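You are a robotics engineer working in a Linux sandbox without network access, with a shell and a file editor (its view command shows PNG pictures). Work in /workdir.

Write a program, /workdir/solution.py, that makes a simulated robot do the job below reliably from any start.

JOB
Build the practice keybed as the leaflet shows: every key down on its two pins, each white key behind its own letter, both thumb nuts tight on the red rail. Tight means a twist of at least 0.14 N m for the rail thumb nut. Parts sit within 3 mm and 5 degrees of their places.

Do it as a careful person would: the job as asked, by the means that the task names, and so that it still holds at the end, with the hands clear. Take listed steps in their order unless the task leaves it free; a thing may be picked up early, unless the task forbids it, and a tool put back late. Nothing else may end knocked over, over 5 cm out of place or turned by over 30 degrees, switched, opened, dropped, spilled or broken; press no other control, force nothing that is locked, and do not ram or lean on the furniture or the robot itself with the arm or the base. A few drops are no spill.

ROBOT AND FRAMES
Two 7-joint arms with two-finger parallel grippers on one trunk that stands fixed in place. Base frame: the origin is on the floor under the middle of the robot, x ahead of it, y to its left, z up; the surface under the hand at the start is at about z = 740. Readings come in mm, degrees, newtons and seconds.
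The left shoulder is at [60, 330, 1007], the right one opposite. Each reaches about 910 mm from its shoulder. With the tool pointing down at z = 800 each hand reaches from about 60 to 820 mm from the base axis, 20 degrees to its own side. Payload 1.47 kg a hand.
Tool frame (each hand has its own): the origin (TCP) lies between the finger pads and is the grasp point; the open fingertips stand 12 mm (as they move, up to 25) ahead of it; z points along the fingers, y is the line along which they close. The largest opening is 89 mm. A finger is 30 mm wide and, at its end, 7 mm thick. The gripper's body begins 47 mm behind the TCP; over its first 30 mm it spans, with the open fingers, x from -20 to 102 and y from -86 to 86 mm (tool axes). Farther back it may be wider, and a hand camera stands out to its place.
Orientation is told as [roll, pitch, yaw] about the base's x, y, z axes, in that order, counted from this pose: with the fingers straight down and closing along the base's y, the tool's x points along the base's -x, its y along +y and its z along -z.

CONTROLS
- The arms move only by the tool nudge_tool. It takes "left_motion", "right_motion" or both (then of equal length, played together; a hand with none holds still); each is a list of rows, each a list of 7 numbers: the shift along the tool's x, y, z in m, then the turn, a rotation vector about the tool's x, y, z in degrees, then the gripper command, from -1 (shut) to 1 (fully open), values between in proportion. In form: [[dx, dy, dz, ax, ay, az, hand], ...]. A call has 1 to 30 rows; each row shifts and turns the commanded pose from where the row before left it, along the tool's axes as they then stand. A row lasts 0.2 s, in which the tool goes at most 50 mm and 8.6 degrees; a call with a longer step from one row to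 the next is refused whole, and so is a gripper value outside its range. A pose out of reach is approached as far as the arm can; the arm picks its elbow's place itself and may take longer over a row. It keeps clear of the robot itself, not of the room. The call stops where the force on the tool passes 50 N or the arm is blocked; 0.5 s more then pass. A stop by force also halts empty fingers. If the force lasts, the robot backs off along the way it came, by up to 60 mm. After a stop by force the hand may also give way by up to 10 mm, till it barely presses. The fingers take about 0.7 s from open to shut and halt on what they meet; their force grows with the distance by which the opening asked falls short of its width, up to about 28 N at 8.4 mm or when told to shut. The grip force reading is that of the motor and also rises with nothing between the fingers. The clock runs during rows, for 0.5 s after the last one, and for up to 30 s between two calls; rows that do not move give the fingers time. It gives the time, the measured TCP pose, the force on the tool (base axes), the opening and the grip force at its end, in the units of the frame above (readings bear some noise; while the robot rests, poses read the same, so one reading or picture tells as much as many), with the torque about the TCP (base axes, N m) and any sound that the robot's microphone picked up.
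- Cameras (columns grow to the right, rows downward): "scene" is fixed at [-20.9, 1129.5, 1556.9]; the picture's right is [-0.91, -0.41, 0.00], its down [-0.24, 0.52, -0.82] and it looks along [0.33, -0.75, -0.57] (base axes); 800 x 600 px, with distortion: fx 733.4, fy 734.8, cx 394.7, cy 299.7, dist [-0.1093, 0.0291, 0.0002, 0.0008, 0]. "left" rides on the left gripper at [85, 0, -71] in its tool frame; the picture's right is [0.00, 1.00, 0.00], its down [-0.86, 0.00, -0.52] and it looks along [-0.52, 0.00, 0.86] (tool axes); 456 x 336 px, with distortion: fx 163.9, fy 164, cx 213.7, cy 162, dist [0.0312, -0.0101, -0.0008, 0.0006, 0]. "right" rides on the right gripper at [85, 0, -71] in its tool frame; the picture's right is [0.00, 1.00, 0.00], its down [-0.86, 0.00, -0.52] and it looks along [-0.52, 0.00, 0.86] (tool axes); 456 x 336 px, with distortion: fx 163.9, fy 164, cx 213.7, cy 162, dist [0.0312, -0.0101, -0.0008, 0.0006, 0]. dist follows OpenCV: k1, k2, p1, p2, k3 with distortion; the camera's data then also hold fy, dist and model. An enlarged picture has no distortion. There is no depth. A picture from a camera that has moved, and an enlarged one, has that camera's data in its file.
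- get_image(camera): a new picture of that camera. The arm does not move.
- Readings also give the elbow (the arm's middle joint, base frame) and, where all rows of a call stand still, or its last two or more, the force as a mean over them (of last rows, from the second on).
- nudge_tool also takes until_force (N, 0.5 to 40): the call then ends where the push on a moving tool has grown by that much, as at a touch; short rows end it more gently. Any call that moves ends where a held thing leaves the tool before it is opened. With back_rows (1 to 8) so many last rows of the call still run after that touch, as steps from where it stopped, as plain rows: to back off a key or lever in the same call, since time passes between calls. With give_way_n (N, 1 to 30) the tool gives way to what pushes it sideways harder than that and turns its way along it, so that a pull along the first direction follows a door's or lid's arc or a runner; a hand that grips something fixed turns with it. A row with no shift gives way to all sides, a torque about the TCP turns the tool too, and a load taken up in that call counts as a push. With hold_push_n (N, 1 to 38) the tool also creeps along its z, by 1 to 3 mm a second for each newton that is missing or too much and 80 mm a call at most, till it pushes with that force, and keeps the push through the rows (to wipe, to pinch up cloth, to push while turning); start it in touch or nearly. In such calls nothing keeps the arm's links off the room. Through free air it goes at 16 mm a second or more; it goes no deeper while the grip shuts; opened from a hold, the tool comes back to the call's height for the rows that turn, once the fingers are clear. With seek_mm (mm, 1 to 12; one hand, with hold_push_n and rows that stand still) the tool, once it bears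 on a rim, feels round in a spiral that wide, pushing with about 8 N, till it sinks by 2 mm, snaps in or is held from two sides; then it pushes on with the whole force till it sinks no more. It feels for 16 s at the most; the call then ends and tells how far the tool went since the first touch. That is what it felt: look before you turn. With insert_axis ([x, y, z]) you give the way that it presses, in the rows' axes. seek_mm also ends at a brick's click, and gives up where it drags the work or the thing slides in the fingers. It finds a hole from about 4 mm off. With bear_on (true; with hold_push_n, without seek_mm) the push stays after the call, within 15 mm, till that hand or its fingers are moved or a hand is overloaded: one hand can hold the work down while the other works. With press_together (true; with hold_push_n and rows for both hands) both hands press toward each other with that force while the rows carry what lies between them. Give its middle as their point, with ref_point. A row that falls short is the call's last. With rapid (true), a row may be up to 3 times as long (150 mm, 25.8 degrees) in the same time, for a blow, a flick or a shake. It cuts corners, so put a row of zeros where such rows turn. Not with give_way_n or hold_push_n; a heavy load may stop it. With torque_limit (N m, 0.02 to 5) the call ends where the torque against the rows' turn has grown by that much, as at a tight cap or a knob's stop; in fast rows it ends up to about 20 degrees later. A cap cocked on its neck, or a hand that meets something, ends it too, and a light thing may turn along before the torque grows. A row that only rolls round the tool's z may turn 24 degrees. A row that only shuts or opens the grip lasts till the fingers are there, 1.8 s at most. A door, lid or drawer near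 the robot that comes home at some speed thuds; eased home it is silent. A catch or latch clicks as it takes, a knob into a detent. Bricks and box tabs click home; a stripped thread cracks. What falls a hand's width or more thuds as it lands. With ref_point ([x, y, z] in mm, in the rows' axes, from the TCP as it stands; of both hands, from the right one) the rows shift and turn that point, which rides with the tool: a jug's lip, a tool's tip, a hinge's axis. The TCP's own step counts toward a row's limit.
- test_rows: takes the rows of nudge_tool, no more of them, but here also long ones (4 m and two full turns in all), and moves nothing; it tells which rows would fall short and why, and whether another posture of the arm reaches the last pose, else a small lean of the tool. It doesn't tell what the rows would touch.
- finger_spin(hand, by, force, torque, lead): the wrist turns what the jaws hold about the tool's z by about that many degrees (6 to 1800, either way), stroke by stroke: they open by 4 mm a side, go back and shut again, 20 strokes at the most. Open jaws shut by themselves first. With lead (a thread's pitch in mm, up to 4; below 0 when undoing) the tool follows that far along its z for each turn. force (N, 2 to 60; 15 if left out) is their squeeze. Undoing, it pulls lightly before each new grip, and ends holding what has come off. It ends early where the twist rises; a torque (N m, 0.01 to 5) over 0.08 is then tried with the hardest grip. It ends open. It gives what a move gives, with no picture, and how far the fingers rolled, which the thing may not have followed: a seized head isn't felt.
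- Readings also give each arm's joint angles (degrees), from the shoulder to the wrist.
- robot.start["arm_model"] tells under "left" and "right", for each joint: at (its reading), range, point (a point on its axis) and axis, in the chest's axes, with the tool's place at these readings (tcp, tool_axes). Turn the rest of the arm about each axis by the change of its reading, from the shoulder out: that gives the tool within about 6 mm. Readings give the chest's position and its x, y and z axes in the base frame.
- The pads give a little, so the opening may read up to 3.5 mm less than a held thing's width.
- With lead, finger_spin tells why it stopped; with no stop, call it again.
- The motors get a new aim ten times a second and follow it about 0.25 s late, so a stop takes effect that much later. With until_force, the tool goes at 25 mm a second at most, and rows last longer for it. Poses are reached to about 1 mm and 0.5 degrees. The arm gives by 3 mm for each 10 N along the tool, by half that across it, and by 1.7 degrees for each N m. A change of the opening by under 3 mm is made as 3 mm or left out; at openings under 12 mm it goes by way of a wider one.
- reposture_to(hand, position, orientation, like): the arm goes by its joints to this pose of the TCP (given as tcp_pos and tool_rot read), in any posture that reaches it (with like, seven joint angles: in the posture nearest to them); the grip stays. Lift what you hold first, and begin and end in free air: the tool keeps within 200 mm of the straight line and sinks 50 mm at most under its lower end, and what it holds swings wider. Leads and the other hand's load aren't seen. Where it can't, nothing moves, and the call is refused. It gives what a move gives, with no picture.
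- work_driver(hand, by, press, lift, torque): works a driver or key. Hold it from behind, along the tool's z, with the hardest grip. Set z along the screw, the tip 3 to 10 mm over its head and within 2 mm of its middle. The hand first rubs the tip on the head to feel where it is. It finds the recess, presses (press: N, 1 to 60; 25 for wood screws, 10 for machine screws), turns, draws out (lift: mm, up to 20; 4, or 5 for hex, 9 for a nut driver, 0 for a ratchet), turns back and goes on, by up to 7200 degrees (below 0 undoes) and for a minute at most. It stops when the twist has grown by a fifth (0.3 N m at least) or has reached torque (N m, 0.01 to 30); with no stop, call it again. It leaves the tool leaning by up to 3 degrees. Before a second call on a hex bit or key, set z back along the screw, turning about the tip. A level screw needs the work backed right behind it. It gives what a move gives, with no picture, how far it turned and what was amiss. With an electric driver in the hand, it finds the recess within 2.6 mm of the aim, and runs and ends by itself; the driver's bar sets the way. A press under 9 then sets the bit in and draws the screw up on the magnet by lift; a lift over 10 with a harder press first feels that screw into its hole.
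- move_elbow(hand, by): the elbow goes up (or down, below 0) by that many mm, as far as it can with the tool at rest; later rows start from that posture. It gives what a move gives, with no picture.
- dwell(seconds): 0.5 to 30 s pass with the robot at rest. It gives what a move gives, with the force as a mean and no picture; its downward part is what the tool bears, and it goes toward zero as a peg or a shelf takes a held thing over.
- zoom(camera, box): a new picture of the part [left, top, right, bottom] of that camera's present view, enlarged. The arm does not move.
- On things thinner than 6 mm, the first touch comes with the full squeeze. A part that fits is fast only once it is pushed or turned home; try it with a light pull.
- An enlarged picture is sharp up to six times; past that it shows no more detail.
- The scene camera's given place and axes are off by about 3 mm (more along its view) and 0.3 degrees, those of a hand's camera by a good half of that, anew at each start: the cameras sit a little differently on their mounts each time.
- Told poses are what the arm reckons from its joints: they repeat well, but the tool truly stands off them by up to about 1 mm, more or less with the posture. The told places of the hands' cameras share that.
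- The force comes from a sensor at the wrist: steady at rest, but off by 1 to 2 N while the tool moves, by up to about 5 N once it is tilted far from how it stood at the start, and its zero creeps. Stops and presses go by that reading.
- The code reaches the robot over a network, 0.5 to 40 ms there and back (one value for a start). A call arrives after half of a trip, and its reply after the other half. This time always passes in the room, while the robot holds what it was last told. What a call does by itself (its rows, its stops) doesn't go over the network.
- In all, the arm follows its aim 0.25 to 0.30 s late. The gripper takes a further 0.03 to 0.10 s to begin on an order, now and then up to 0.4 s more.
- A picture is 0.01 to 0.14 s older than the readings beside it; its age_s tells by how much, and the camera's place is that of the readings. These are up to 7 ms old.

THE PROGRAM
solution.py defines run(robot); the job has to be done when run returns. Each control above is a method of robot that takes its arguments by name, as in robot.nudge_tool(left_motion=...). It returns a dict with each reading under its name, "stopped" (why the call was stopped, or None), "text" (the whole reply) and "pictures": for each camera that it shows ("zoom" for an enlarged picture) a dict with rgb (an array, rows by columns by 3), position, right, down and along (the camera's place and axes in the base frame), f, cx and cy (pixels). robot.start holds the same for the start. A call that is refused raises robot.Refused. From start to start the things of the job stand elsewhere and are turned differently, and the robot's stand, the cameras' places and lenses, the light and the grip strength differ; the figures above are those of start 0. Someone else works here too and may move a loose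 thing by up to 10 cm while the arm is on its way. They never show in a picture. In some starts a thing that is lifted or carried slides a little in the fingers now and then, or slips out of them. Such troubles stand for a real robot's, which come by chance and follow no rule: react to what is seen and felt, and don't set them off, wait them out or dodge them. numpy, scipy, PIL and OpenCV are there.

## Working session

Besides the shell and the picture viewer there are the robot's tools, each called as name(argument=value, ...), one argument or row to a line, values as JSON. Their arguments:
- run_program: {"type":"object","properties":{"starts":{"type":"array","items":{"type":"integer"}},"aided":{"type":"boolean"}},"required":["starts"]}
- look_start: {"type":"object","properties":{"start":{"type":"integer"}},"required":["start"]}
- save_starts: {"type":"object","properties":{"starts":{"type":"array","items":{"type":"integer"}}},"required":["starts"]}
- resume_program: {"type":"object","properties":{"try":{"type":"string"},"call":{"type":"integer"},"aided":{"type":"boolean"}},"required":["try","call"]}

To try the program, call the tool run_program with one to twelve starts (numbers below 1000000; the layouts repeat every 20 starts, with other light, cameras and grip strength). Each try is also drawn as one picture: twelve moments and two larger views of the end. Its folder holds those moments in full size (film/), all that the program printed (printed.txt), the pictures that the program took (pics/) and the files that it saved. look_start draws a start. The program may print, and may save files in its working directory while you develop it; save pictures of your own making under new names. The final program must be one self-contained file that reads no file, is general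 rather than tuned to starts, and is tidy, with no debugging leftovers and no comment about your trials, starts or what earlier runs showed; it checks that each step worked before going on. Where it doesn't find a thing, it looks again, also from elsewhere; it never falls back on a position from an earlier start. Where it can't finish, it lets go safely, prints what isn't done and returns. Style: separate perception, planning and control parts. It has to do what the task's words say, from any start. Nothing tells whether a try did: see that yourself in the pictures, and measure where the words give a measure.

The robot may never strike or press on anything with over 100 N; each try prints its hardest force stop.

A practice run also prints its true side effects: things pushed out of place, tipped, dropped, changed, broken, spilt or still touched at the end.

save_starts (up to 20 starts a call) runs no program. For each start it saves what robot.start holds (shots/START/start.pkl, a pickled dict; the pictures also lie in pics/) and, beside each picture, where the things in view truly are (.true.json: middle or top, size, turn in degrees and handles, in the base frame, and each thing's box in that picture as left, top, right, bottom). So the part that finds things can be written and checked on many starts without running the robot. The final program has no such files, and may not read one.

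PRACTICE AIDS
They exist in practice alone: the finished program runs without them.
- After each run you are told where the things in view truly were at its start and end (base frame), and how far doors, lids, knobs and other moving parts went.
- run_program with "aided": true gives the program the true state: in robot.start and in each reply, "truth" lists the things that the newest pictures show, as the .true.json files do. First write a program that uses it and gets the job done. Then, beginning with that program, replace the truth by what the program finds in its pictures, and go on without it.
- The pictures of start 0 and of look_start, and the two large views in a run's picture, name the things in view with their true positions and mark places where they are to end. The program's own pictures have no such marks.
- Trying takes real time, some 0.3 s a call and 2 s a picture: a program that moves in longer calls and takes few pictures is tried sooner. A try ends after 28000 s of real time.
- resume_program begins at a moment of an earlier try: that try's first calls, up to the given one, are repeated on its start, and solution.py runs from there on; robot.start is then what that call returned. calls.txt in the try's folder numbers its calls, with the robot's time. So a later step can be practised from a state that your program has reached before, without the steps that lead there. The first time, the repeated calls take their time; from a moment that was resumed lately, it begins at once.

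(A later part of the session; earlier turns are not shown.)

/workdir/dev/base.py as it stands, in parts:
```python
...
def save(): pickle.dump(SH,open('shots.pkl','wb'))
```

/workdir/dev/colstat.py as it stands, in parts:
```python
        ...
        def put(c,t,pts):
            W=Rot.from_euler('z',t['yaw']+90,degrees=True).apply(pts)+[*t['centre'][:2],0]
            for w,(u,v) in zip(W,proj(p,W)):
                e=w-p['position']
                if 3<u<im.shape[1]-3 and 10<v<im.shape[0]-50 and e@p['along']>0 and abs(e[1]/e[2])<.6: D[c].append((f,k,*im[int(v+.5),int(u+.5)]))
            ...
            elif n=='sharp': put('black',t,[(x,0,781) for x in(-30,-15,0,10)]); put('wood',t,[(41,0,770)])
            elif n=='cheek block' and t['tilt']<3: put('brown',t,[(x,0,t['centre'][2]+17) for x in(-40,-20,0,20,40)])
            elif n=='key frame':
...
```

View /tmp/a.png

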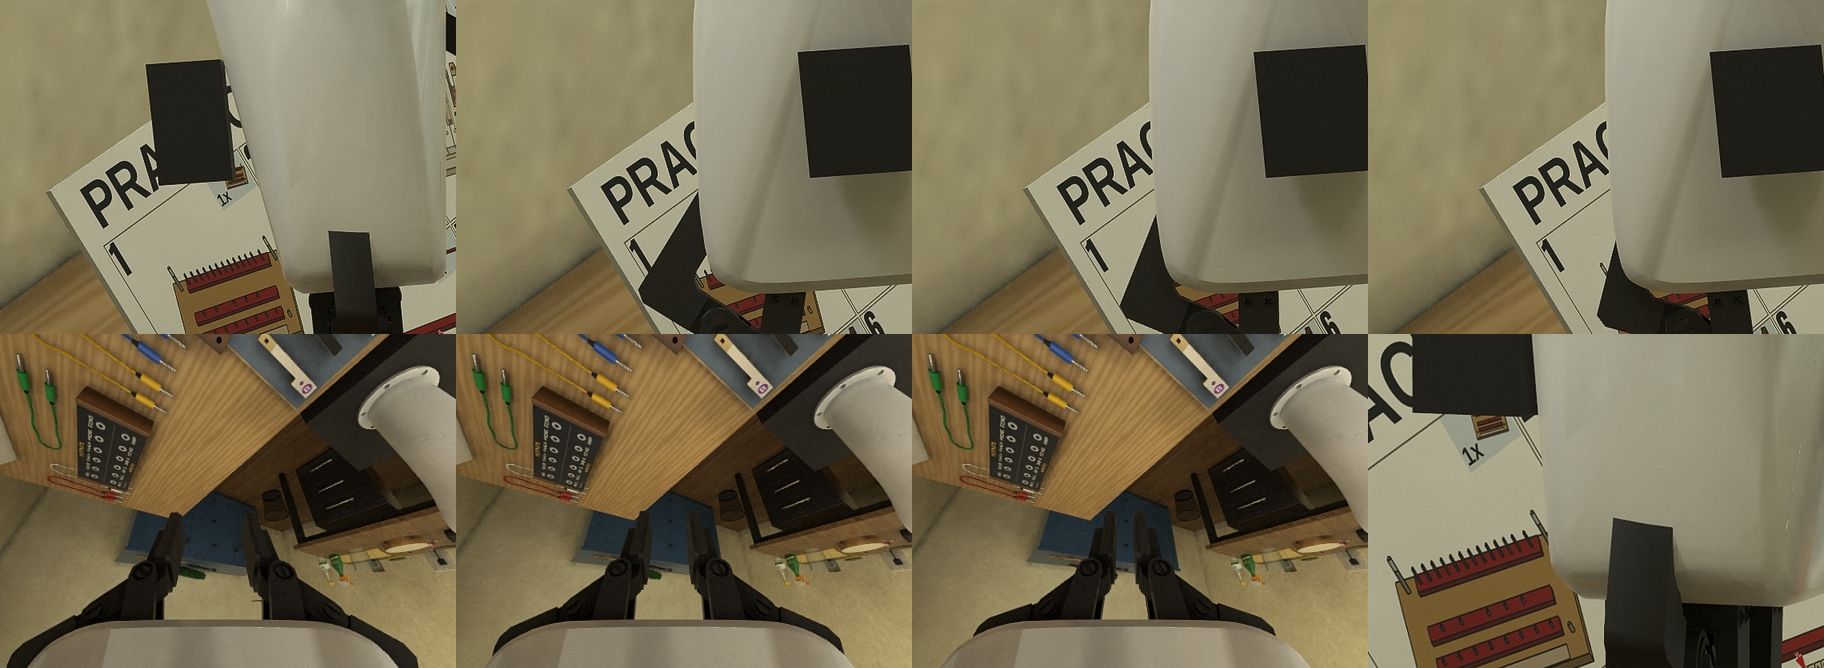

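```bash
mkdir -p /workdir/src; cd /workdir/src; cat > 10_geometry.py <<'E'
"""Builds the practice keybed: white keys, sharps, cheek blocks, red rail and thumb nuts.

Lengths are in mm and angles in degrees. Poses are 4x4 matrices. A part's own axes have x along
its length (toward the rear of the keybed), z up and the origin in the middle of its underside.
A hand's axes have the origin at the TCP, z back along the fingers and the camera on the -x side.
"""
from dataclasses import dataclass, field
from itertools import product

import cv2
import numpy as np
from scipy.ndimage import maximum_filter1d
from scipy.spatial.transform import Rotation


# ======================================================================================
# Geometry
# ======================================================================================

def pose(x=0.0, y=0.0, z=0.0, yaw=0.0, pitch=0.0, roll=0.0):
    matrix = np.eye(4)
    matrix[:3, :3] = Rotation.from_euler("xyz", [roll, pitch, yaw], degrees=True).as_matrix()
    matrix[:3, 3] = x, y, z
    return matrix


def inverse(matrix):
    return np.linalg.inv(matrix)


def carry(matrix, points):
    return np.asarray(points, float) @ matrix[:3, :3].T + matrix[:3, 3]


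def shifted(matrix, x=0.0, y=0.0, z=0.0):
    """The same pose, moved along the base's axes."""
    return pose(x, y, z) @ matrix


def at_height(matrix, z):
    return shifted(matrix, z=z - matrix[2, 3])


def heading(matrix):
    return np.degrees(np.arctan2(matrix[1, 0], matrix[0, 0]))


def tilt(matrix):
    return np.degrees(np.arccos(np.clip(matrix[2, 2], -1, 1)))


def levelled(matrix):
    return pose(*matrix[:3, 3], yaw=heading(matrix))


def twist_pose(twist):
    """The pose for a shift and a rotation vector."""
    matrix = np.eye(4)
    matrix[:3, :3] = Rotation.from_rotvec(twist[3:], degrees=True).as_matrix()
    matrix[:3, 3] = twist[:3]
    return matrix


def twist_between(first, second):
    """The shift and rotation vector, in the first pose's axes, that lead to the second."""
    step = inverse(first) @ second
    return np.r_[step[:3, 3], Rotation.from_matrix(step[:3, :3]).as_rotvec(degrees=True)]


def distance(first, second):
    return np.linalg.norm(first[:3, 3] - second[:3, 3])


def angle(first, second):
    return np.linalg.norm(twist_between(first, second)[3:])


def unit(vectors):
    return vectors / np.maximum(np.linalg.norm(vectors, axis=-1, keepdims=True), 1e-9)


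class Solid:
    """A union of boxes, each with a pose and half its size."""

    def __init__(self, poses=(), halves=()):
        self.poses = np.reshape(poses, (-1, 4, 4))
        self.halves = np.reshape(halves, (-1, 3))

    @classmethod
    def box(cls, x, y, z):
        bounds = np.array([x, y, z], float)
        return cls([pose(*bounds.mean(axis=1))], [np.ptp(bounds, axis=1) / 2])

    def __add__(self, other):
        return Solid(np.r_[self.poses, other.poses], np.r_[self.halves, other.halves])

    def placed(self, matrix):
        return Solid(matrix @ self.poses, self.halves)

    def _local(self, points):
        return (points[None] - self.poses[:, None, :3, 3]) @ self.poses[:, :3, :3]

    def points(self, step=np.inf):
        """The boxes' corners, and points that fill them this far apart."""
        grids = [list(product(*(np.linspace(-h, h, int(2 * h / step) + 2) for h in half)))
                 for half in self.halves]
        return np.vstack([carry(matrix, grid) for matrix, grid in zip(self.poses, grids)])

    def gap(self, points):
        """The least distance of the points from the solid; below zero if one is inside."""
        beyond = np.abs(self._local(points)) - self.halves[:, None]
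        gaps = np.linalg.norm(np.maximum(beyond, 0), axis=2) + np.minimum(beyond.max(axis=2), 0)
        return gaps.min(initial=np.inf)

    def hides(self, eye, points):
        """Which of the points cannot be seen from the eye."""
        start = self._local(eye[None])
        ray = self._local(points) - start + 1e-9
        half = self.halves[:, None] - 0.2
        near, far = (-half - start) / ray, (half - start) / ray
        enter, leave = np.minimum(near, far).max(axis=2), np.maximum(near, far).min(axis=2)
        return ((enter < leave) & (enter < 1) & (leave > 0)).any(axis=0)


E
cat > 20_parts.py <<'E'
# ======================================================================================
# The things: their shapes, and their seats as the leaflet shows them
# ======================================================================================

# Paints: a stretch of chroma (log red/green, log green/blue), its width, and log lightness.
PAINTS = {
    "ivory": ((0.01, 0.04), (0.09, 0.21), 0.07, (4.55, 9.0)),
    "wood": ((0.12, 0.31), (0.25, 0.60), 0.06, (3.5, 9.0)),
    "black": ((0.03, 0.09), (0.11, 0.22), 0.065, (0.0, 4.85)),
    "brown": ((0.23, 0.23), (0.42, 0.45), 0.055, (0.0, 4.95)),
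    "brass": ((0.10, 0.60), (0.35, 1.40), 0.17, (3.9, 9.0)),
    "red": ((0.62, 0.16), (1.20, 0.28), 0.16, (0.0, 9.0)),
    "orange": ((0.38, 0.55), (0.62, 0.95), 0.12, (4.0, 9.0)),
    "yellow": ((0.13, 0.75), (0.20, 1.45), 0.13, (4.0, 9.0)),
    "green": ((-0.22, 0.45), (-0.65, 0.78), 0.15, (0.0, 9.0)),
    "teal": ((-0.38, 0.14), (-1.00, 0.16), 0.15, (0.0, 9.0)),
    "blue": ((-0.10, -0.28), (-0.35, -0.75), 0.14, (0.0, 9.0)),
    "purple": ((0.32, -0.22), (0.68, -0.60), 0.15, (0.0, 9.0)),
}
PAINT_NAMES = [*PAINTS, "hole"]
MARK_SPACING = 3.0


class Shape:
    """Marks along the borders of a thing's faces, and the solid that it fills.

    A mark holds its point, the border's direction, the face's normal and the way across the face.
    """

    def __init__(self, marks=(), paints=(), solid=None):
        self.marks = np.reshape(marks, (-1, 4, 3))
        self.paints = np.array(paints, int)
        self.solid = solid or Solid()

    def __add__(self, other):
        return Shape(np.r_[self.marks, other.marks], np.r_[self.paints, other.paints],
                     self.solid + other.solid)

    def placed(self, matrix):
        marks = self.marks @ matrix[:3, :3].T
        marks[:, 0] += matrix[:3, 3]
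        return Shape(marks, self.paints, self.solid.placed(matrix))


def face(corners, paint):
    """A flat face; its corners run anticlockwise as seen from outside."""
    starts = np.array(corners, float)
    sides = np.roll(starts, -1, axis=0) - starts
    normal = unit(np.cross(starts, sides).sum(axis=0))
    marks = []
    for start, side in zip(starts, sides):
        length = np.linalg.norm(side)
        if length < 1.5:
            continue
        along = side / length
        inward = np.cross(normal, along)
        count = max(3, int(length / MARK_SPACING))
        for point in start + np.outer(np.linspace(0, 1, count + 2)[1:-1], side):
            share = (point - starts) @ along / (sides @ along + 1e-9)
            across = (starts + share[:, None] * sides - point) @ inward
            depth = across[(share >= 0) & (share <= 1) & (across > 0.1)].min()
            marks.append([point, along, normal, inward * depth])
    return Shape(marks, [PAINT_NAMES.index(paint)] * len(marks))


def disc(centre, radius, paint, band=None, facing=1):
    """A round face that looks up or down; its paint reaches in from the rim by the band."""
    turns = np.linspace(0, 2 * np.pi, max(12, int(radius * 2.5)), endpoint=False)
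    outward = np.c_[np.cos(turns), np.sin(turns), 0 * turns]
    normal = np.tile([0.0, 0.0, facing], (len(turns), 1))
    marks = [centre + radius * outward, np.cross(normal, outward), normal,
             -outward * (band or 2 * radius)]
    return Shape(np.stack(marks, axis=1), [PAINT_NAMES.index(paint)] * len(turns))


def rectangle(x, y):
    return [(x[0], y[0]), (x[1], y[0]), (x[1], y[1]), (x[0], y[1])]


def lid(outline, z, paint):
    return face([(*corner, z) for corner in outline], paint)


def walls(outline, z, paint):
    ends = zip(outline, outline[1:] + outline[:1])
    return sum((face([(*a, z[0]), (*b, z[0]), (*b, z[1]), (*a, z[1])], paint)
                for a, b in ends if np.hypot(a[0] - b[0], a[1] - b[1]) > 1.5), Shape())


def filled(x, y, z):
    return Shape(solid=Solid.box(x, y, z))


def cuboid(x, y, z, paint):
    outline = rectangle(x, y)
    return (lid(outline, z[1], paint) + walls(outline, z, paint) + lid(outline[::-1], z[0], paint)
            + filled(x, y, z))


def pin_slot(x, y):
    outline = rectangle((x - 3.3, x + 3.3), (y - 2.3, y + 2.3))
    return lid(outline, KEY_HEIGHT, "hole") + lid(outline[::-1], 0, "hole")


def bores(spacing, radius, height):
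    return sum((disc((x, 0, z), radius, "hole", facing=1 if z else -1)
                for x in (-spacing, spacing) for z in (0, height)), Shape())


KEY_PITCH, KEY_GAP, KEY_HEIGHT = 23.5, 1.2, 18.0
BOARD_TOP, FELT_TOP, REAR_PIN_TOP, STUD_TOP = 16.0, 22.0, 47.0, 73.0
STUD_X, STUD_Y = 68.5, 108.5
BLOCK_HEIGHT, RAIL_HEIGHT, NUT_HEIGHT = 34.0, 10.5, 14.0
NOTES = [("low C", "red"), ("D", "orange"), ("E", "yellow"), ("F", "green"),
         ("G", "teal"), ("A", "blue"), ("B", "purple"), ("high C", "red")]
# The thirteen tails: five share the width of C to E, seven that of F to B, and high C has its own.
TAIL_BORDERS = KEY_PITCH * np.r_[np.linspace(4, 1, 6), np.linspace(1, -3, 8)[1:], -4]
WHITE_TAILS, SHARP_TAILS = (0, 2, 4, 5, 7, 9, 11, 12), (1, 3, 6, 8, 10)


def note_y(index):
    return (3.5 - index) * KEY_PITCH


def tail_span(index):
    return TAIL_BORDERS[index + 1] + KEY_GAP / 2, TAIL_BORDERS[index] - KEY_GAP / 2


def white_key_shape(tail, colour):
    head, (right, left), z = (KEY_PITCH - KEY_GAP) / 2, tail, (0, KEY_HEIGHT)

    def outline(end):
        return [(-70, -head), (-24, -head), (-24, right), (end, right),
                (end, left), (-24, left), (-24, head), (-70, head)]

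    front = face([(-70, head, 0), (-70, -head, 0), (-70, -head, z[1]), (-70, head, z[1])], "ivory")
    sides = walls(outline(70), z, "wood")
    beside = sides.marks[:, 0, 0] > -69.9
    return (lid(outline(42), z[1], "ivory") + lid(rectangle((42, 70), tail), z[1], "wood")
            + front + Shape(sides.marks[beside], sides.paints[beside])
            + lid(outline(70)[::-1], 0, "wood") + pin_slot(58, np.mean(tail))
            + disc((-56, 0, z[1]), 8.5, colour, band=4) + disc((-39, 0, z[1]), 3.45, colour)
            + filled((-70, -24), (-head, head), z) + filled((-25, 70), tail, z))


def sharp_shape():
    width, z, top = (-6.1, 6.1), (0, KEY_HEIGHT), 28.7
    base = rectangle((-46, 46), width)
    foot = [(*corner, z[1]) for corner in rectangle((-45, 18.2), (-5.8, 5.8))]
    crown = [(*corner, top) for corner in rectangle((-41.3, 18.2), (-5.55, 5.55))]
    cap = sum((face([foot[i - 1], foot[i], crown[i], crown[i - 1]], "black") for i in range(4)),
              face(crown, "black"))
    return (cap + walls(base, z, "wood") + lid(rectangle((18.2, 46), width), z[1], "wood")
            + lid(base[::-1], 0, "wood") + pin_slot(34.1, 0)
            + filled((-46, 46), width, z) + filled((-41.3, 18.2), (-5.55, 5.55), (17, top)))


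def nut_shape():
    core = Solid.box((-10.8, 10.8), (-4.4, 4.4), (0, NUT_HEIGHT))
    return (disc((0, 0, NUT_HEIGHT), 11.7, "brass", band=8) + disc((0, 0, NUT_HEIGHT), 3.35, "hole")
            + Shape(solid=sum((core.placed(pose(yaw=45 * i)) for i in range(4)), Solid())))


def frame_shape():
    board = rectangle((-83.8, 83.8), (-123.8, 123.8))
    shape = lid(board, BOARD_TOP - 1, "wood") + filled((-84, 84), (-124, 124), (0, BOARD_TOP - 1))
    shape += lid(rectangle((-82, -62), (-94, 94)), BOARD_TOP, "ivory")
    for index, (_, colour) in enumerate(NOTES):
        shape += disc((-72, note_y(index), BOARD_TOP), 8.55, colour, band=4)
    for x in (-39.5, 2.5, STUD_X):
        span = (x - 9.8, x + 9.8), (-93.8, 93.8)
        shape += lid(rectangle(*span), FELT_TOP, "red") + filled(*span, (0, FELT_TOP))
    for y in (-STUD_Y, STUD_Y):
        shape += filled((STUD_X - 3, STUD_X + 3), (y - 3, y + 3), (0, STUD_TOP))
    return shape


def leaflet_shape():
    sheet = face([(0, 210, 0), (0, -210, 0), (0, -210, 297), (0, 210, 297)], "ivory")
    return (sheet + filled((0, 30), (-210, 210), (0, 297))).placed(pose(z=2, pitch=27))


@dataclass(eq=False)
class Kind:
    """A kind of part, and where the fingers hold it to seat it."""
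    name: str
    shape: Shape
    grip: tuple          # the middle of the grip on the part's top
    width: float         # between the fingers
    depth: float         # how far the fingertips reach down from the top
    period: float = 360  # the turn after which it looks the same
    count: int = 1

    def __post_init__(self):
        self.corners = self.shape.solid.points()


@dataclass(eq=False)
class Step:
    """One part of the build, with its seat in the frame's axes."""
    name: str
    kind: Kind
    seat: np.ndarray
    lead: float          # how far above the seat the part meets its first pin or stud
    drop: float = 0.0    # how far above it a finger comes down on the neighbouring key


SHARP = Kind("sharp", sharp_shape(), (-12, 0, 28.7), 12.0, 8.0, count=5)
BLOCK = Kind("cheek block", cuboid((-69.7, 69.7), (-12.8, 12.8), (0, BLOCK_HEIGHT), "brown")
             + bores(58, 3.9, BLOCK_HEIGHT), (10, 0, BLOCK_HEIGHT), 26.0, 8.0, period=180, count=2)
RAIL = Kind("rail", cuboid((-121.3, 121.3), (-10.1, 10.1), (0, RAIL_HEIGHT), "red")
            + bores(STUD_Y, 3.7, RAIL_HEIGHT), (-20, 0, RAIL_HEIGHT), 20.0, 7.0, period=180)
NUT = Kind("thumb nut", nut_shape(), (0, 0, NUT_HEIGHT), 23.5, 10.0, period=15, count=2)
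FRAME, LEAFLET = frame_shape(), leaflet_shape()


def build_steps():
    steps = []
    for index, ((note, colour), slot) in enumerate(zip(NOTES, WHITE_TAILS)):
        tail = np.array(tail_span(slot)) - note_y(index)
        abuts = slot - 1 in WHITE_TAILS
        kind = Kind(f"{note} key", white_key_shape(tail, colour), (10, tail.mean(), KEY_HEIGHT),
                    np.ptp(tail), 6.5 if abuts else 8.0)
        steps.append(Step(kind.name, kind, pose(10.5, note_y(index), FELT_TOP),
                          REAR_PIN_TOP - FELT_TOP, kind.depth if abuts else 0.0))
    for note, slot in zip("CDFGA", SHARP_TAILS):
        steps.append(Step(f"{note} sharp", SHARP, pose(34.5, np.mean(tail_span(slot)), FELT_TOP),
                          REAR_PIN_TOP - FELT_TOP))
    sides = (("left", STUD_Y), ("right", -STUD_Y))
    rail_z, nut_z = BOARD_TOP + BLOCK_HEIGHT, BOARD_TOP + BLOCK_HEIGHT + RAIL_HEIGHT
    steps += [Step(f"{side} cheek block", BLOCK, pose(10.5, y, BOARD_TOP), STUD_TOP - BOARD_TOP)
              for side, y in sides]
    steps.append(Step("rail", RAIL, pose(STUD_X, 0, rail_z, yaw=90), STUD_TOP - rail_z))
    steps += [Step(f"{side} thumb nut", NUT, pose(STUD_X, y, nut_z), STUD_TOP - nut_z)
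              for side, y in sides]
    return steps


STEPS = build_steps()
KINDS = list(dict.fromkeys(step.kind for step in STEPS))
FINGERTIP = 25.0


def hand_solid(opening):
    """The fingers, their links, the gripper's body and the camera, in the hand's axes."""
    inner = opening / 2
    finger = (Solid.box((-16, 16), (inner, inner + 7), (-FINGERTIP, 16))
              + Solid.box((-16, 16), (inner + 7, inner + 13.5), (-16, 16))
              + Solid.box((-18, 18), (inner + 2, inner + 22), (14, 32))
              + Solid.box((-18, 18), (inner + 4, 52 + 0.75 * inner), (32, 50)))
    return (finger + finger.placed(pose(yaw=180))
            + Solid.box((-27, 27), (-52, 52), (47, 150))
            + Solid.box((27, 56), (-25, 25), (82, 120))
            + Solid.box((-112, -27), (-25, 25), (73, 110))
            + Solid.box((-50, 50), (-50, 50), (150, 280)))


E
cat > 30_perception.py <<'E'
# ======================================================================================
# Perception
# ======================================================================================

class View:
    """A pinhole picture with its camera's place, and what stands between it and the room."""

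    def __init__(self, rgb, valid, eye, axes, focal, centre, own_hand):
        self.rgb = rgb.astype(np.float32)
        self.valid = cv2.erode(valid.astype(np.uint8), np.ones((7, 7)), borderValue=0)
        self.eye, self.axes, self.focal, self.centre = eye, axes, focal, centre
        self.own_hand = own_hand
        red, green, blue = cv2.split(np.log(cv2.GaussianBlur(self.rgb, (0, 0), 0.7) + 8))
        self._chroma = red - green, green - blue
        self._light = (red + green + blue) / 3
        self._paints = {}

    def project(self, points):
        local = (points - self.eye) @ self.axes.T
        return self.centre + self.focal * local[..., :2] / np.maximum(local[..., 2:], 1e-3)

    @staticmethod
    def sample(image, pixels):
        grid = np.clip(pixels, -9, 9999).astype(np.float32).reshape(len(pixels), -1, 2)
        values = cv2.remap(image, grid, None, cv2.INTER_LINEAR)
        return values.reshape(pixels.shape[:-1] + image.shape[2:])

    def shows(self, points):
        return self.sample(self.valid, self.project(points)) > 0

    def paint(self, index):
        """For each pixel, from 0 to 1, how well it fits that paint."""
        if index not in self._paints:
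            self._paints[index] = (self._match(PAINT_NAMES[index]) * self.valid).astype(np.float32)
        return self._paints[index]

    def _match(self, name):
        if name == "hole":
            around = cv2.morphologyEx(self._light, cv2.MORPH_CLOSE, np.ones((25, 25)))
            return np.clip((around - self._light - 0.15) / 0.25, 0, 1)
        (u0, v0), (u1, v1), width, (darkest, lightest) = PAINTS[name]
        u, v, du, dv = self._chroma[0] - u0, self._chroma[1] - v0, u1 - u0, v1 - v0
        share = np.clip((u * du + v * dv) / (du * du + dv * dv), 0, 1)
        miss = ((u - share * du) ** 2 + (v - share * dv) ** 2) / width ** 2
        miss += (np.maximum(np.maximum(darkest - self._light, self._light - lightest), 0) / 0.2) ** 2
        match = 1 / (1 + miss * miss)
        if name == "brass":
            return np.maximum(match, np.clip((self._light - 5.3) / 0.12, 0, 1))
        return match


def photograph(robot, side, lens, window, zoom, own_hand):
    """Joins enlarged pictures into one view of a window, given in tangents of the camera's axis."""
    size = np.array(lens["rgb"].shape[1::-1], float)
    middle, focal = np.array([lens["cx"], lens["cy"]]), lens["f"] * zoom
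    low = np.maximum(window[:2], -middle / lens["f"])
    high = np.minimum(window[2:], (size - middle) / lens["f"])
    tile = size / focal
    counts = np.maximum(1, np.ceil(((high - low) / tile - 0.1) / 0.92)).astype(int)
    rows = [np.linspace(a + 0.48 * t, b - 0.48 * t, n) if n > 1 else [(a + b) / 2]
            for a, b, t, n in zip(low, high, tile, counts)]
    canvas = tuple(((high - low) * focal).astype(int))
    total, weight, pictures = 0.0, 0.0, []
    for aim in product(*rows):
        aim = np.array(aim)
        stretch = np.polyval([*lens.get("dist", (0, 0))[1::-1], 1], aim @ aim)
        half = size / zoom / 2
        pixel = np.clip(middle + lens["f"] * aim * stretch, half, size - half)
        box = [int(round(edge)) for edge in (*(pixel - half), *(pixel + half))]
        picture = robot.zoom(camera=side, box=box)["pictures"]["zoom"]
        scale = focal / picture["f"]
        warp = np.c_[np.eye(2) * scale, -low * focal - scale * np.array([picture["cx"], picture["cy"]])]
        ramps = [np.minimum(np.minimum(np.arange(n), np.arange(n)[::-1]), 12)
                 for n in picture["rgb"].shape[:2]]
        feather = cv2.warpAffine(np.outer(*ramps).astype(np.float32), warp, canvas)
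        total += feather[..., None] * cv2.warpAffine(
            picture["rgb"].astype(np.float32), warp, canvas,
            flags=cv2.INTER_CUBIC, borderMode=cv2.BORDER_REPLICATE)
        weight += feather
        pictures.append([picture[key] for key in ("position", "right", "down", "along")])
    camera = np.mean(pictures, axis=0)
    rgb = np.clip(total / np.maximum(weight, 1e-6)[..., None], 0, 255)
    return View(rgb, weight > 0, camera[0], camera[1:], focal, -low * focal, own_hand)


class Outline:
    """The marks of a shape that a view shows at a pose, and the evidence for borders near them."""

    STEP = 0.5

    def __init__(self, view, shape, place, cover, reach, limit=700):
        self.view = view
        marks = shape.placed(place).marks
        point, _, normal, across = marks.transpose(1, 0, 2)
        facing = (normal * unit(view.eye - point)).sum(axis=1) > 0.12
        self.facing = facing.sum()
        chosen = np.flatnonzero(facing & view.shows(point))
        if len(chosen) > 3 * limit:
            chosen = chosen[np.linspace(0, len(chosen) - 1, 3 * limit).astype(int)]
        point, along, normal, across = marks[chosen].transpose(1, 0, 2)
        pixel = view.project(point)
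        tangent = unit(view.project(point + 0.1 * along) - pixel)
        inward = np.c_[tangent[:, 1], -tangent[:, 0]]
        breadth = ((view.project(point + across) - pixel) * inward).sum(axis=1)
        solid = view.own_hand + cover + shape.solid.placed(place)
        seen = (breadth > 2.5) & ~solid.hides(view.eye, point + 0.1 * normal)
        seen &= ~solid.hides(view.eye, point + 0.1 * normal + 1.5 * unit(across))
        self.count = seen.sum()
        if not self.count:
            return
        self.paints = shape.paints[chosen][seen]
        self.offsets = np.arange(-reach, reach + 0.1, self.STEP)
        self._read(pixel[seen], inward[seen], tangent[seen], breadth[seen])
        self._linearise(shape.marks[chosen][seen, 0], place, pixel[seen], inward[seen])

    def _read(self, pixel, inward, tangent, breadth):
        view = self.view
        line = pixel[:, None] + self.offsets[:, None] * inward[:, None]

        def colours(offset):
            return sum(view.sample(view.rgb, line + offset * inward[:, None] + aside * tangent[:, None])
                       for aside in (-1, 0, 1)) / 3

        inner, outer = colours(0.75), colours(-0.75)
        self.slope = np.linalg.norm(inner - outer, axis=2)
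        contrast = self.slope / (np.linalg.norm(inner + outer, axis=2) / 2 + 30)
        step = (np.clip(breadth / 2, 1.5, 3)[:, None] * inward)[:, None]
        self.inside, outside = np.zeros((2, *contrast.shape))
        for paint in np.unique(self.paints):
            rows = self.paints == paint
            self.inside[rows] = view.sample(view.paint(paint), (line + step)[rows])
            outside[rows] = view.sample(view.paint(paint), (line - step)[rows])
        peak = self.slope >= maximum_filter1d(self.slope, 5, axis=1)
        peak[:, [0, -1]] = False
        peak &= view.sample(view.valid, line) > 0
        self.evidence = (peak * contrast ** 2 / (contrast ** 2 + 0.07 ** 2)
                         * (0.1 + 0.9 * self.inside) * (1 - 0.5 * outside))

    def _linearise(self, local, place, pixel, inward):
        """How far each mark moves across its border for each part of a twist."""
        moves = [self.view.project(carry(place @ twist_pose(axis * 0.01), local)) - pixel
                 for axis in np.eye(6)]
        self.jacobian = np.stack([(move * inward).sum(axis=1) for move in moves], axis=1) / 0.01

    def borders(self):
        """The offset of the likeliest border at each mark, and its evidence."""
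        rows = np.arange(self.count)
        nearness = 1 / (1 + (self.offsets / self.offsets[-1]) ** 2)
        best = np.clip((self.evidence * nearness).argmax(axis=1), 1, len(self.offsets) - 2)
        before, peak, after = (self.slope[rows, best + k] for k in (-1, 0, 1))
        fraction = np.clip((before - after) / (2 * (before - 2 * peak + after) - 1e-6), -0.5, 0.5)
        return self.offsets[best] + self.STEP * fraction, self.evidence[rows, best]


@dataclass
class Fit:
    place: np.ndarray
    quality: float = 0.0   # from 0 to 1: how well paints and borders agree with the pictures
    shown: float = 0.0     # the share of its marks that the pictures show


def outlines(views, shape, place, cover, reach):
    found = (Outline(view, shape, place, cover, reach) for view in views)
    return [outline for outline in found if outline.count >= 8]


def rough_twist(found, spread):
    """Draws twists from a narrowing cloud, for the one that lays most marks on borders."""
    jacobian = np.vstack([outline.jacobian for outline in found])
    paints = np.concatenate([outline.paints for outline in found])
    evidence = np.vstack([outline.evidence for outline in found])
    evidence /= np.sqrt(np.bincount(paints)[paints])[:, None]
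    evidence /= (1 / np.sqrt(np.bincount(paints)[paints])).sum()
    stride = len(paints) // 300 + 1
    jacobian, evidence = jacobian[::stride], evidence[::stride] * stride
    rows, middle = np.arange(len(evidence)), evidence.shape[1] // 2
    draws = np.random.default_rng(0).standard_normal((500, 6))
    draws[0] = 0
    mean, root = np.zeros(6), np.diag(spread)
    for blur in (5, 4, 3, 2.5, 2, 1.5, 1):
        span = int(blur / Outline.STEP) * 2
        table = np.max([np.roll(evidence, k, axis=1) * (1 - abs(k) / (span + 1))
                        for k in range(-span, span + 1)], axis=0)
        table[:, [0, -1]] = 0
        twists = mean + draws @ root.T
        cells = np.rint(twists @ jacobian.T / Outline.STEP).astype(int) + middle
        scores = table[rows, np.clip(cells, 0, 2 * middle)].sum(axis=1)
        elite = twists[np.argsort(0.004 * ((twists / spread) ** 2).sum(axis=1) - scores)[:30]]
        mean = elite[0]
        root = np.linalg.cholesky(1.3 * np.cov(elite.T) + np.diag((0.03 * spread) ** 2))
    return mean


def fine_twist(found, drift, spread):
    """Robust least squares of the borders' offsets, held near the expected pose by the spread."""
    jacobian = np.vstack([outline.jacobian for outline in found])
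    offset, evidence = np.hstack([outline.borders() for outline in found])
    twist, prior = np.zeros(6), 1 / spread ** 2
    for scale in (2.0, 1.2, 0.8, 0.6, 0.5):
        weight = evidence / (1 + ((offset - jacobian @ twist) / scale) ** 2) ** 2
        twist = np.linalg.solve(jacobian.T * weight @ jacobian + np.diag(prior),
                                jacobian.T @ (weight * offset) - prior * drift)
    return twist


def judge(found):
    """The agreement of paints and borders, in which every paint of the shape has a say."""
    paints = np.concatenate([outline.paints for outline in found])
    support = []
    for outline in found:
        near = np.abs(outline.offsets) <= 1.1
        support.append(0.7 * np.minimum(1, 1.6 * outline.evidence[:, near].max(axis=1))
                       + 0.3 * outline.inside[:, near].mean(axis=1))
    support = np.concatenate(support)
    counts = np.bincount(paints)
    means = np.bincount(paints, support)[counts > 0] / counts[counts > 0]
    return np.exp(np.average(np.log(means + 0.01), weights=np.minimum(counts[counts > 0], 40)))


def fit(views, shape, expected, spread, cover=Solid()):
    """Finds a shape near its expected pose; the spread is along and about the shape's own axes."""
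    spread = np.array(spread, float)
    found = outlines(views, shape, expected, cover, 1)
    if not found:
        return Fit(expected)
    blur = max(np.percentile(np.linalg.norm(o.jacobian * spread, axis=1), 80) for o in found)
    found = outlines(views, shape, expected, cover, int(np.clip(2.5 * blur, 6, 45)))
    place = expected @ twist_pose(rough_twist(found, spread))
    for reach in (5, 3, 2):
        found = outlines(views, shape, place, cover, reach)
        if not found:
            return Fit(expected)
        place = place @ twist_pose(fine_twist(found, twist_between(expected, place), spread))
    found = outlines(views, shape, place, cover, 2)
    if not found:
        return Fit(expected)
    return Fit(place, judge(found), max(o.count / o.facing for o in found))


class Scanner:
    """Slides the upward faces of a shape over a view, at every turn, to propose where it lies."""

    CELL, RANGE, MARGIN = 2.5, 380.0, 64

    def __init__(self, view, level):
        self.view, self.level, self._layers = view, level, {}
        cells = np.arange(-self.RANGE, self.RANGE + 1, self.CELL)
        ahead = view.eye + view.axes[2] * 0.4 * (view.eye[2] - level)
        grid = np.stack(np.meshgrid(ahead[0] + cells, ahead[1] + cells, level, indexing="ij"), -1)[:, :, 0]
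        x, y, height, width = np.array(cv2.boundingRect(view.shows(grid).astype(np.uint8)))[[1, 0, 3, 2]]
        self.grid = grid[x:x + height, y:y + width]

    def _layer(self, paint, z, inside):
        key = paint, z, inside
        if key not in self._layers:
            layer = self.view.sample(self.view.paint(paint), self.view.project(self.grid + (0, 0, z)))
            if inside:
                layer = (layer + cv2.dilate(layer, np.ones((3, 3)))) / 2
            self._layers[key] = np.pad(layer, self.MARGIN)
        return self._layers[key]

    def _probes(self, shape):
        """Points that should show a face's paint, and points beside the face that should not."""
        upward = shape.marks[:, 2, 2] > 0.95
        paints = np.unique(shape.paints[upward])
        for paint in paints:
            marks = shape.marks[upward & (shape.paints == paint)]
            marks = marks[np.linspace(0, len(marks), min(len(marks) // 6 + 3, 16),
                                      endpoint=False).astype(int)]
            for point, _, _, across in marks:
                depth = np.linalg.norm(across)
                for offset, sign in ((min(depth / 2, 5), 1.0), (-5, -0.6)):
                    weight = 1000 * sign / len(marks) / len(paints)
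                    layer = self._layer(paint, round(point[2]), sign > 0)
                    yield (point + across / depth * offset)[:2], (layer * weight).astype(np.int16)

    def proposals(self, shape, period, count):
        if not self.grid.size:
            return []
        points, layers = zip(*self._probes(shape))
        rows, columns = self.grid.shape[:2]
        best, turn = np.full((2, rows, columns), -1000, np.int16)
        for yaw in range(0, int(period), 3):
            total = np.zeros((rows, columns), np.int16)
            cells = np.array(points) @ pose(yaw=yaw)[:2, :2].T / self.CELL + self.MARGIN
            for (i, j), layer in zip(np.rint(cells).astype(int), layers):
                total += layer[i:i + rows, j:j + columns]
            turn[total > best] = yaw
            np.maximum(best, total, out=best)
        places = []
        while len(places) < count and best.max() > max(330, 0.6 * places[0][0] if places else 0):
            i, j = np.unravel_index(best.argmax(), best.shape)
            places.append((best[i, j], pose(*self.grid[i, j], yaw=turn[i, j])))
            cv2.circle(best, (int(j), int(i)), 7, -1000, -1)
        return [place for _, place in places]


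E
cd ..; cat > dev/lib.py <<'E'
import pickle,glob,sys,time,os
for f in sorted(glob.glob('/workdir/src/[1-6]*.py')): exec(compile(open(f).read(),f,'exec'))
from PIL import Image
np.set_printoptions(suppress=True,linewidth=170,precision=2)
FLIP=np.diag([-1.,1,-1])
def old_view(m):
    p,R,w=m['tool']; H=np.eye(4); H[:3,:3]=R@FLIP; H[:3,3]=p
    return View(m['rgb'],m['valid'],m['position'],np.array([m['right'],m['down'],m['along']]),m['f'],np.array([m['cx'],m['cy']]),hand_solid(w).placed(H))
def draw(view,items,s=2,cover=Solid(),label=''):
    im=cv2.resize(view.rgb.astype(np.uint8),None,fx=s,fy=s,interpolation=cv2.INTER_CUBIC)
    for it in items:
        shape,place,txt=it[:3]; cov=it[3] if len(it)>3 else cover
        m=shape.placed(place).marks; P=m[:,0]
        ok=((m[:,2]*unit(view.eye-P)).sum(1)>.12)&view.shows(P)
        ok[ok]=~(view.own_hand+cov+shape.solid.placed(place)).hides(view.eye,P[ok]+.1*m[ok,2]) if ok.any() else False
        for u,v in view.project(P[ok]): cv2.circle(im,(int((u+.5)*s),int((v+.5)*s)),1 if s>1.6 else 0,(0,255,0),-1)
        u,v=np.clip(view.project(place[:3,3]),0,1e4); cv2.putText(im,txt,(int(u*s)+8,int(v*s)),0,.45,(255,0,255),1,cv2.LINE_AA)
    cv2.putText(im,label,(4,14),0,.5,(255,255,0),1,cv2.LINE_AA)
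    return im
def sheet(ims,cols,out):
    h=max(i.shape[0] for i in ims); w=max(i.shape[1] for i in ims)
    ims=[np.pad(i,((0,h-i.shape[0]),(0,w-i.shape[1]),(0,0))) for i in ims]
    while len(ims)%cols: ims.append(ims[0]*0)
    Image.fromarray(np.vstack([np.hstack(ims[i:i+cols]) for i in range(0,len(ims),cols)])).save(out)
E
cat > /tmp/t1.py <<'E'
exec(open('/workdir/dev/lib.py').read())
d=pickle.load(open('runs/006_start0/data.pkl','rb')); ims=[]
for k in('survey_l','survey_r'):
    v=old_view(d[k]); sc=Scanner(v,752); items=[]; print(sc.grid.shape)
    for name,shape,per,cnt in [(K.name,K.shape,K.period,K.count) for K in KINDS]+[('frame',FRAME,360,1)]:
        t=time.time(); P=sc.proposals(shape,per,cnt+1); t1=time.time()
        F=[fit([v],shape,p,(3,3,2,1,1,2)) for p in P]
        print(k,name,round(t1-t,2),round(time.time()-t1,2),[(f.place[:3,3].round(1).tolist(),round(heading(f.place),1),round(f.quality,2),round(f.shown,2)) for f in F])
        items+=[(shape,f.place,'%s %.2f'%(name[:6],f.quality)) for f in F if f.quality>.5]
    ims.append(draw(v,items))
sheet(ims,2,'/tmp/a.png')
E
python3 /tmp/t1.py | sed 's/np.float64//g'
```

```text
(209, 305, 3)
survey_l low C key 0.73 0.23 [([310.3, 302.6, 751.3], (-3.8), (0.99), (1.0)), ([310.5, 244.8, 751.1], (-1.5), (0.5), (1.0))]
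survey_l D key 0.5 0.16 [([310.4, 247.5, 751.1], (1.1), (0.54), (1.0)), ([310.4, 304.9, 751.6], (-1.4), (0.47), (1.0))]
survey_l E key 0.47 0.17 [([310.3, 307.0, 751.9], (1.2), (0.42), (1.0)), ([310.3, 249.7, 751.2], (3.6), (0.43), (1.0))]
survey_l F key 0.47 0.16 [([310.3, 302.5, 751.4], (-4.1), (0.52), (1.0)), ([310.5, 244.7, 751.1], (-1.6), (0.5), (1.0))]
survey_l G key 0.45 0.17 [([310.5, 246.6, 751.4], (0.2), (0.96), (1.0)), ([310.4, 304.2, 751.5], (-2.3), (0.49), (1.0))]
survey_l A key 0.46 0.2 [([483.1, 303.1, 751.7], (-3.9), (0.92), (1.0)), ([310.4, 305.8, 751.8], (-0.6), (0.44), (1.0))]
survey_l B key 0.61 0.2 [([310.0, 414.6, 751.1], (1.1), (0.9), (0.78)), ([310.2, 249.9, 751.3], (3.8), (0.41), (1.0))]
survey_l high C key 0.51 0.17 [([310.3, 302.7, 751.2], (-3.8), (0.59), (1.0)), ([310.5, 244.9, 751.4], (-1.6), (0.33), (1.0))]
survey_l sharp 0.39 0.44 [([483.2, 359.1, 751.2], (-0.8), (0.98), (0.95)), ([310.2, 358.7, 752.2], (2.1), (0.96), (0.96)), ([483.7, 247.0, 751.4], (1.5), (0.78), (0.81)), ([334.3, 303.8, 751.9], (-0.5), (0.37), (0.69)), ([334.4, 248.5, 751.7], (0.5), (0.4), (0.98)), ([333.9, 412.0, 751.8], (-2.2), (0.39), (0.51))]
survey_l cheek block 0.27 0.28 [([488.4, 450.0, 751.9], (2.2), (0.73), (1.0)), ([519.7, 456.8, 751.5], (23.9), (0.31), (1.0)), ([472.9, 442.3, 752.3], (173.1), (0.29), (1.0))]
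survey_l rail 0.22 0.19 [([442.5, 98.1, 752.0], (153.4), (0.26), (0.97)), ([487.3, 142.4, 752.7], (89.9), (0.45), (0.94))]
survey_l thumb nut 0.05 0.04 [([340.8, 102.1, 751.9], (9.0), (0.54), (1.0)), ([646.1, 604.8, 752.0], (0.0), 0.0, 0.0), ([636.1, 564.8, 752.0], (3.0), 0.0, 0.0)]
survey_l frame 1.22 0.14 [([413.7, 72.5, 752.7], (0.1), (0.74), (0.52))]
(208, 305, 3)
survey_r low C key 0.55 0.17 [([308.2, -210.8, 751.6], (-1.0), (0.6), (1.0)), ([308.1, -269.3, 751.2], (-1.5), (0.48), (0.66))]
survey_r D key 0.47 0.14 [([308.2, -266.8, 751.5], (1.0), (0.9), (0.66)), ([308.1, -210.8, 751.6], (-0.9), (0.38), (1.0))]
survey_r E key 0.52 0.19 [([308.1, -98.8, 751.8], (-3.1), (0.89), (1.0)), ([308.0, -264.6, 751.4], (3.6), (0.48), (0.69))]
survey_r F key 0.48 0.17 [([480.8, -155.0, 751.9], (4.1), (0.95), (1.0)), ([308.1, -269.5, 751.3], (-1.7), (0.48), (0.66))]
survey_r G key 0.5 0.22 [([308.2, -267.8, 751.4], (-0.1), (0.52), (0.66)), ([307.8, -102.0, 752.2], (-6.3), (0.39), (1.0))]
survey_r A key 0.57 0.17 [([308.2, -265.9, 751.5], (2.0), (0.5), (0.67)), ([308.0, -100.4, 751.9], (-4.8), (0.44), (1.0))]
survey_r B key 0.5 0.16 [([308.0, -264.4, 751.5], (3.8), (0.46), (0.69)), ([308.1, -98.7, 751.8], (-3.0), (0.5), (1.0))]
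survey_r high C key 0.47 0.14 [([308.2, -210.8, 751.7], (-1.0), (0.98), (1.0)), ([308.2, -266.7, 751.6], (1.0), (0.36), (0.67))]
survey_r sharp 0.4 0.46 [([308.1, -154.8, 752.6], (-0.3), (0.88), (0.69)), ([481.1, -98.9, 751.5], (1.3), (0.79), (0.81)), ([332.4, -260.6, 752.1], (-8.5), (0.42), (0.58)), ([687.4, -411.8, 752.0], (0.0), 0.0, 0.0), ([571.0, -139.3, 752.3], (-169.6), (0.59), (1.0)), ([334.7, -279.3, 751.9], (23.1), (0.22), (0.78))]
survey_r cheek block 0.21 0.28 [([446.6, -313.2, 752.6], (82.5), (0.59), (1.0)), ([441.6, -296.5, 752.5], (75.6), (0.35), (1.0)), ([424.3, -303.2, 752.2], (58.6), (0.34), (1.0))]
survey_r rail 0.2 0.2 [([484.7, 5.7, 752.0], (90.5), (0.43), (0.95)), ([398.4, 39.7, 751.4], (46.6), (0.26), (0.67))]
survey_r thumb nut 0.05 0.12 [([512.5, -210.8, 751.9], (6.0), (1.01), (1.0)), ([448.8, -210.9, 751.9], (-0.0), (1.0), (1.0)), ([443.7, -157.1, 751.8], (0.0), (0.75), (1.0))]
survey_r frame 1.27 0.16 [([410.4, 75.2, 753.1], (0.2), (0.76), (0.52))]
```

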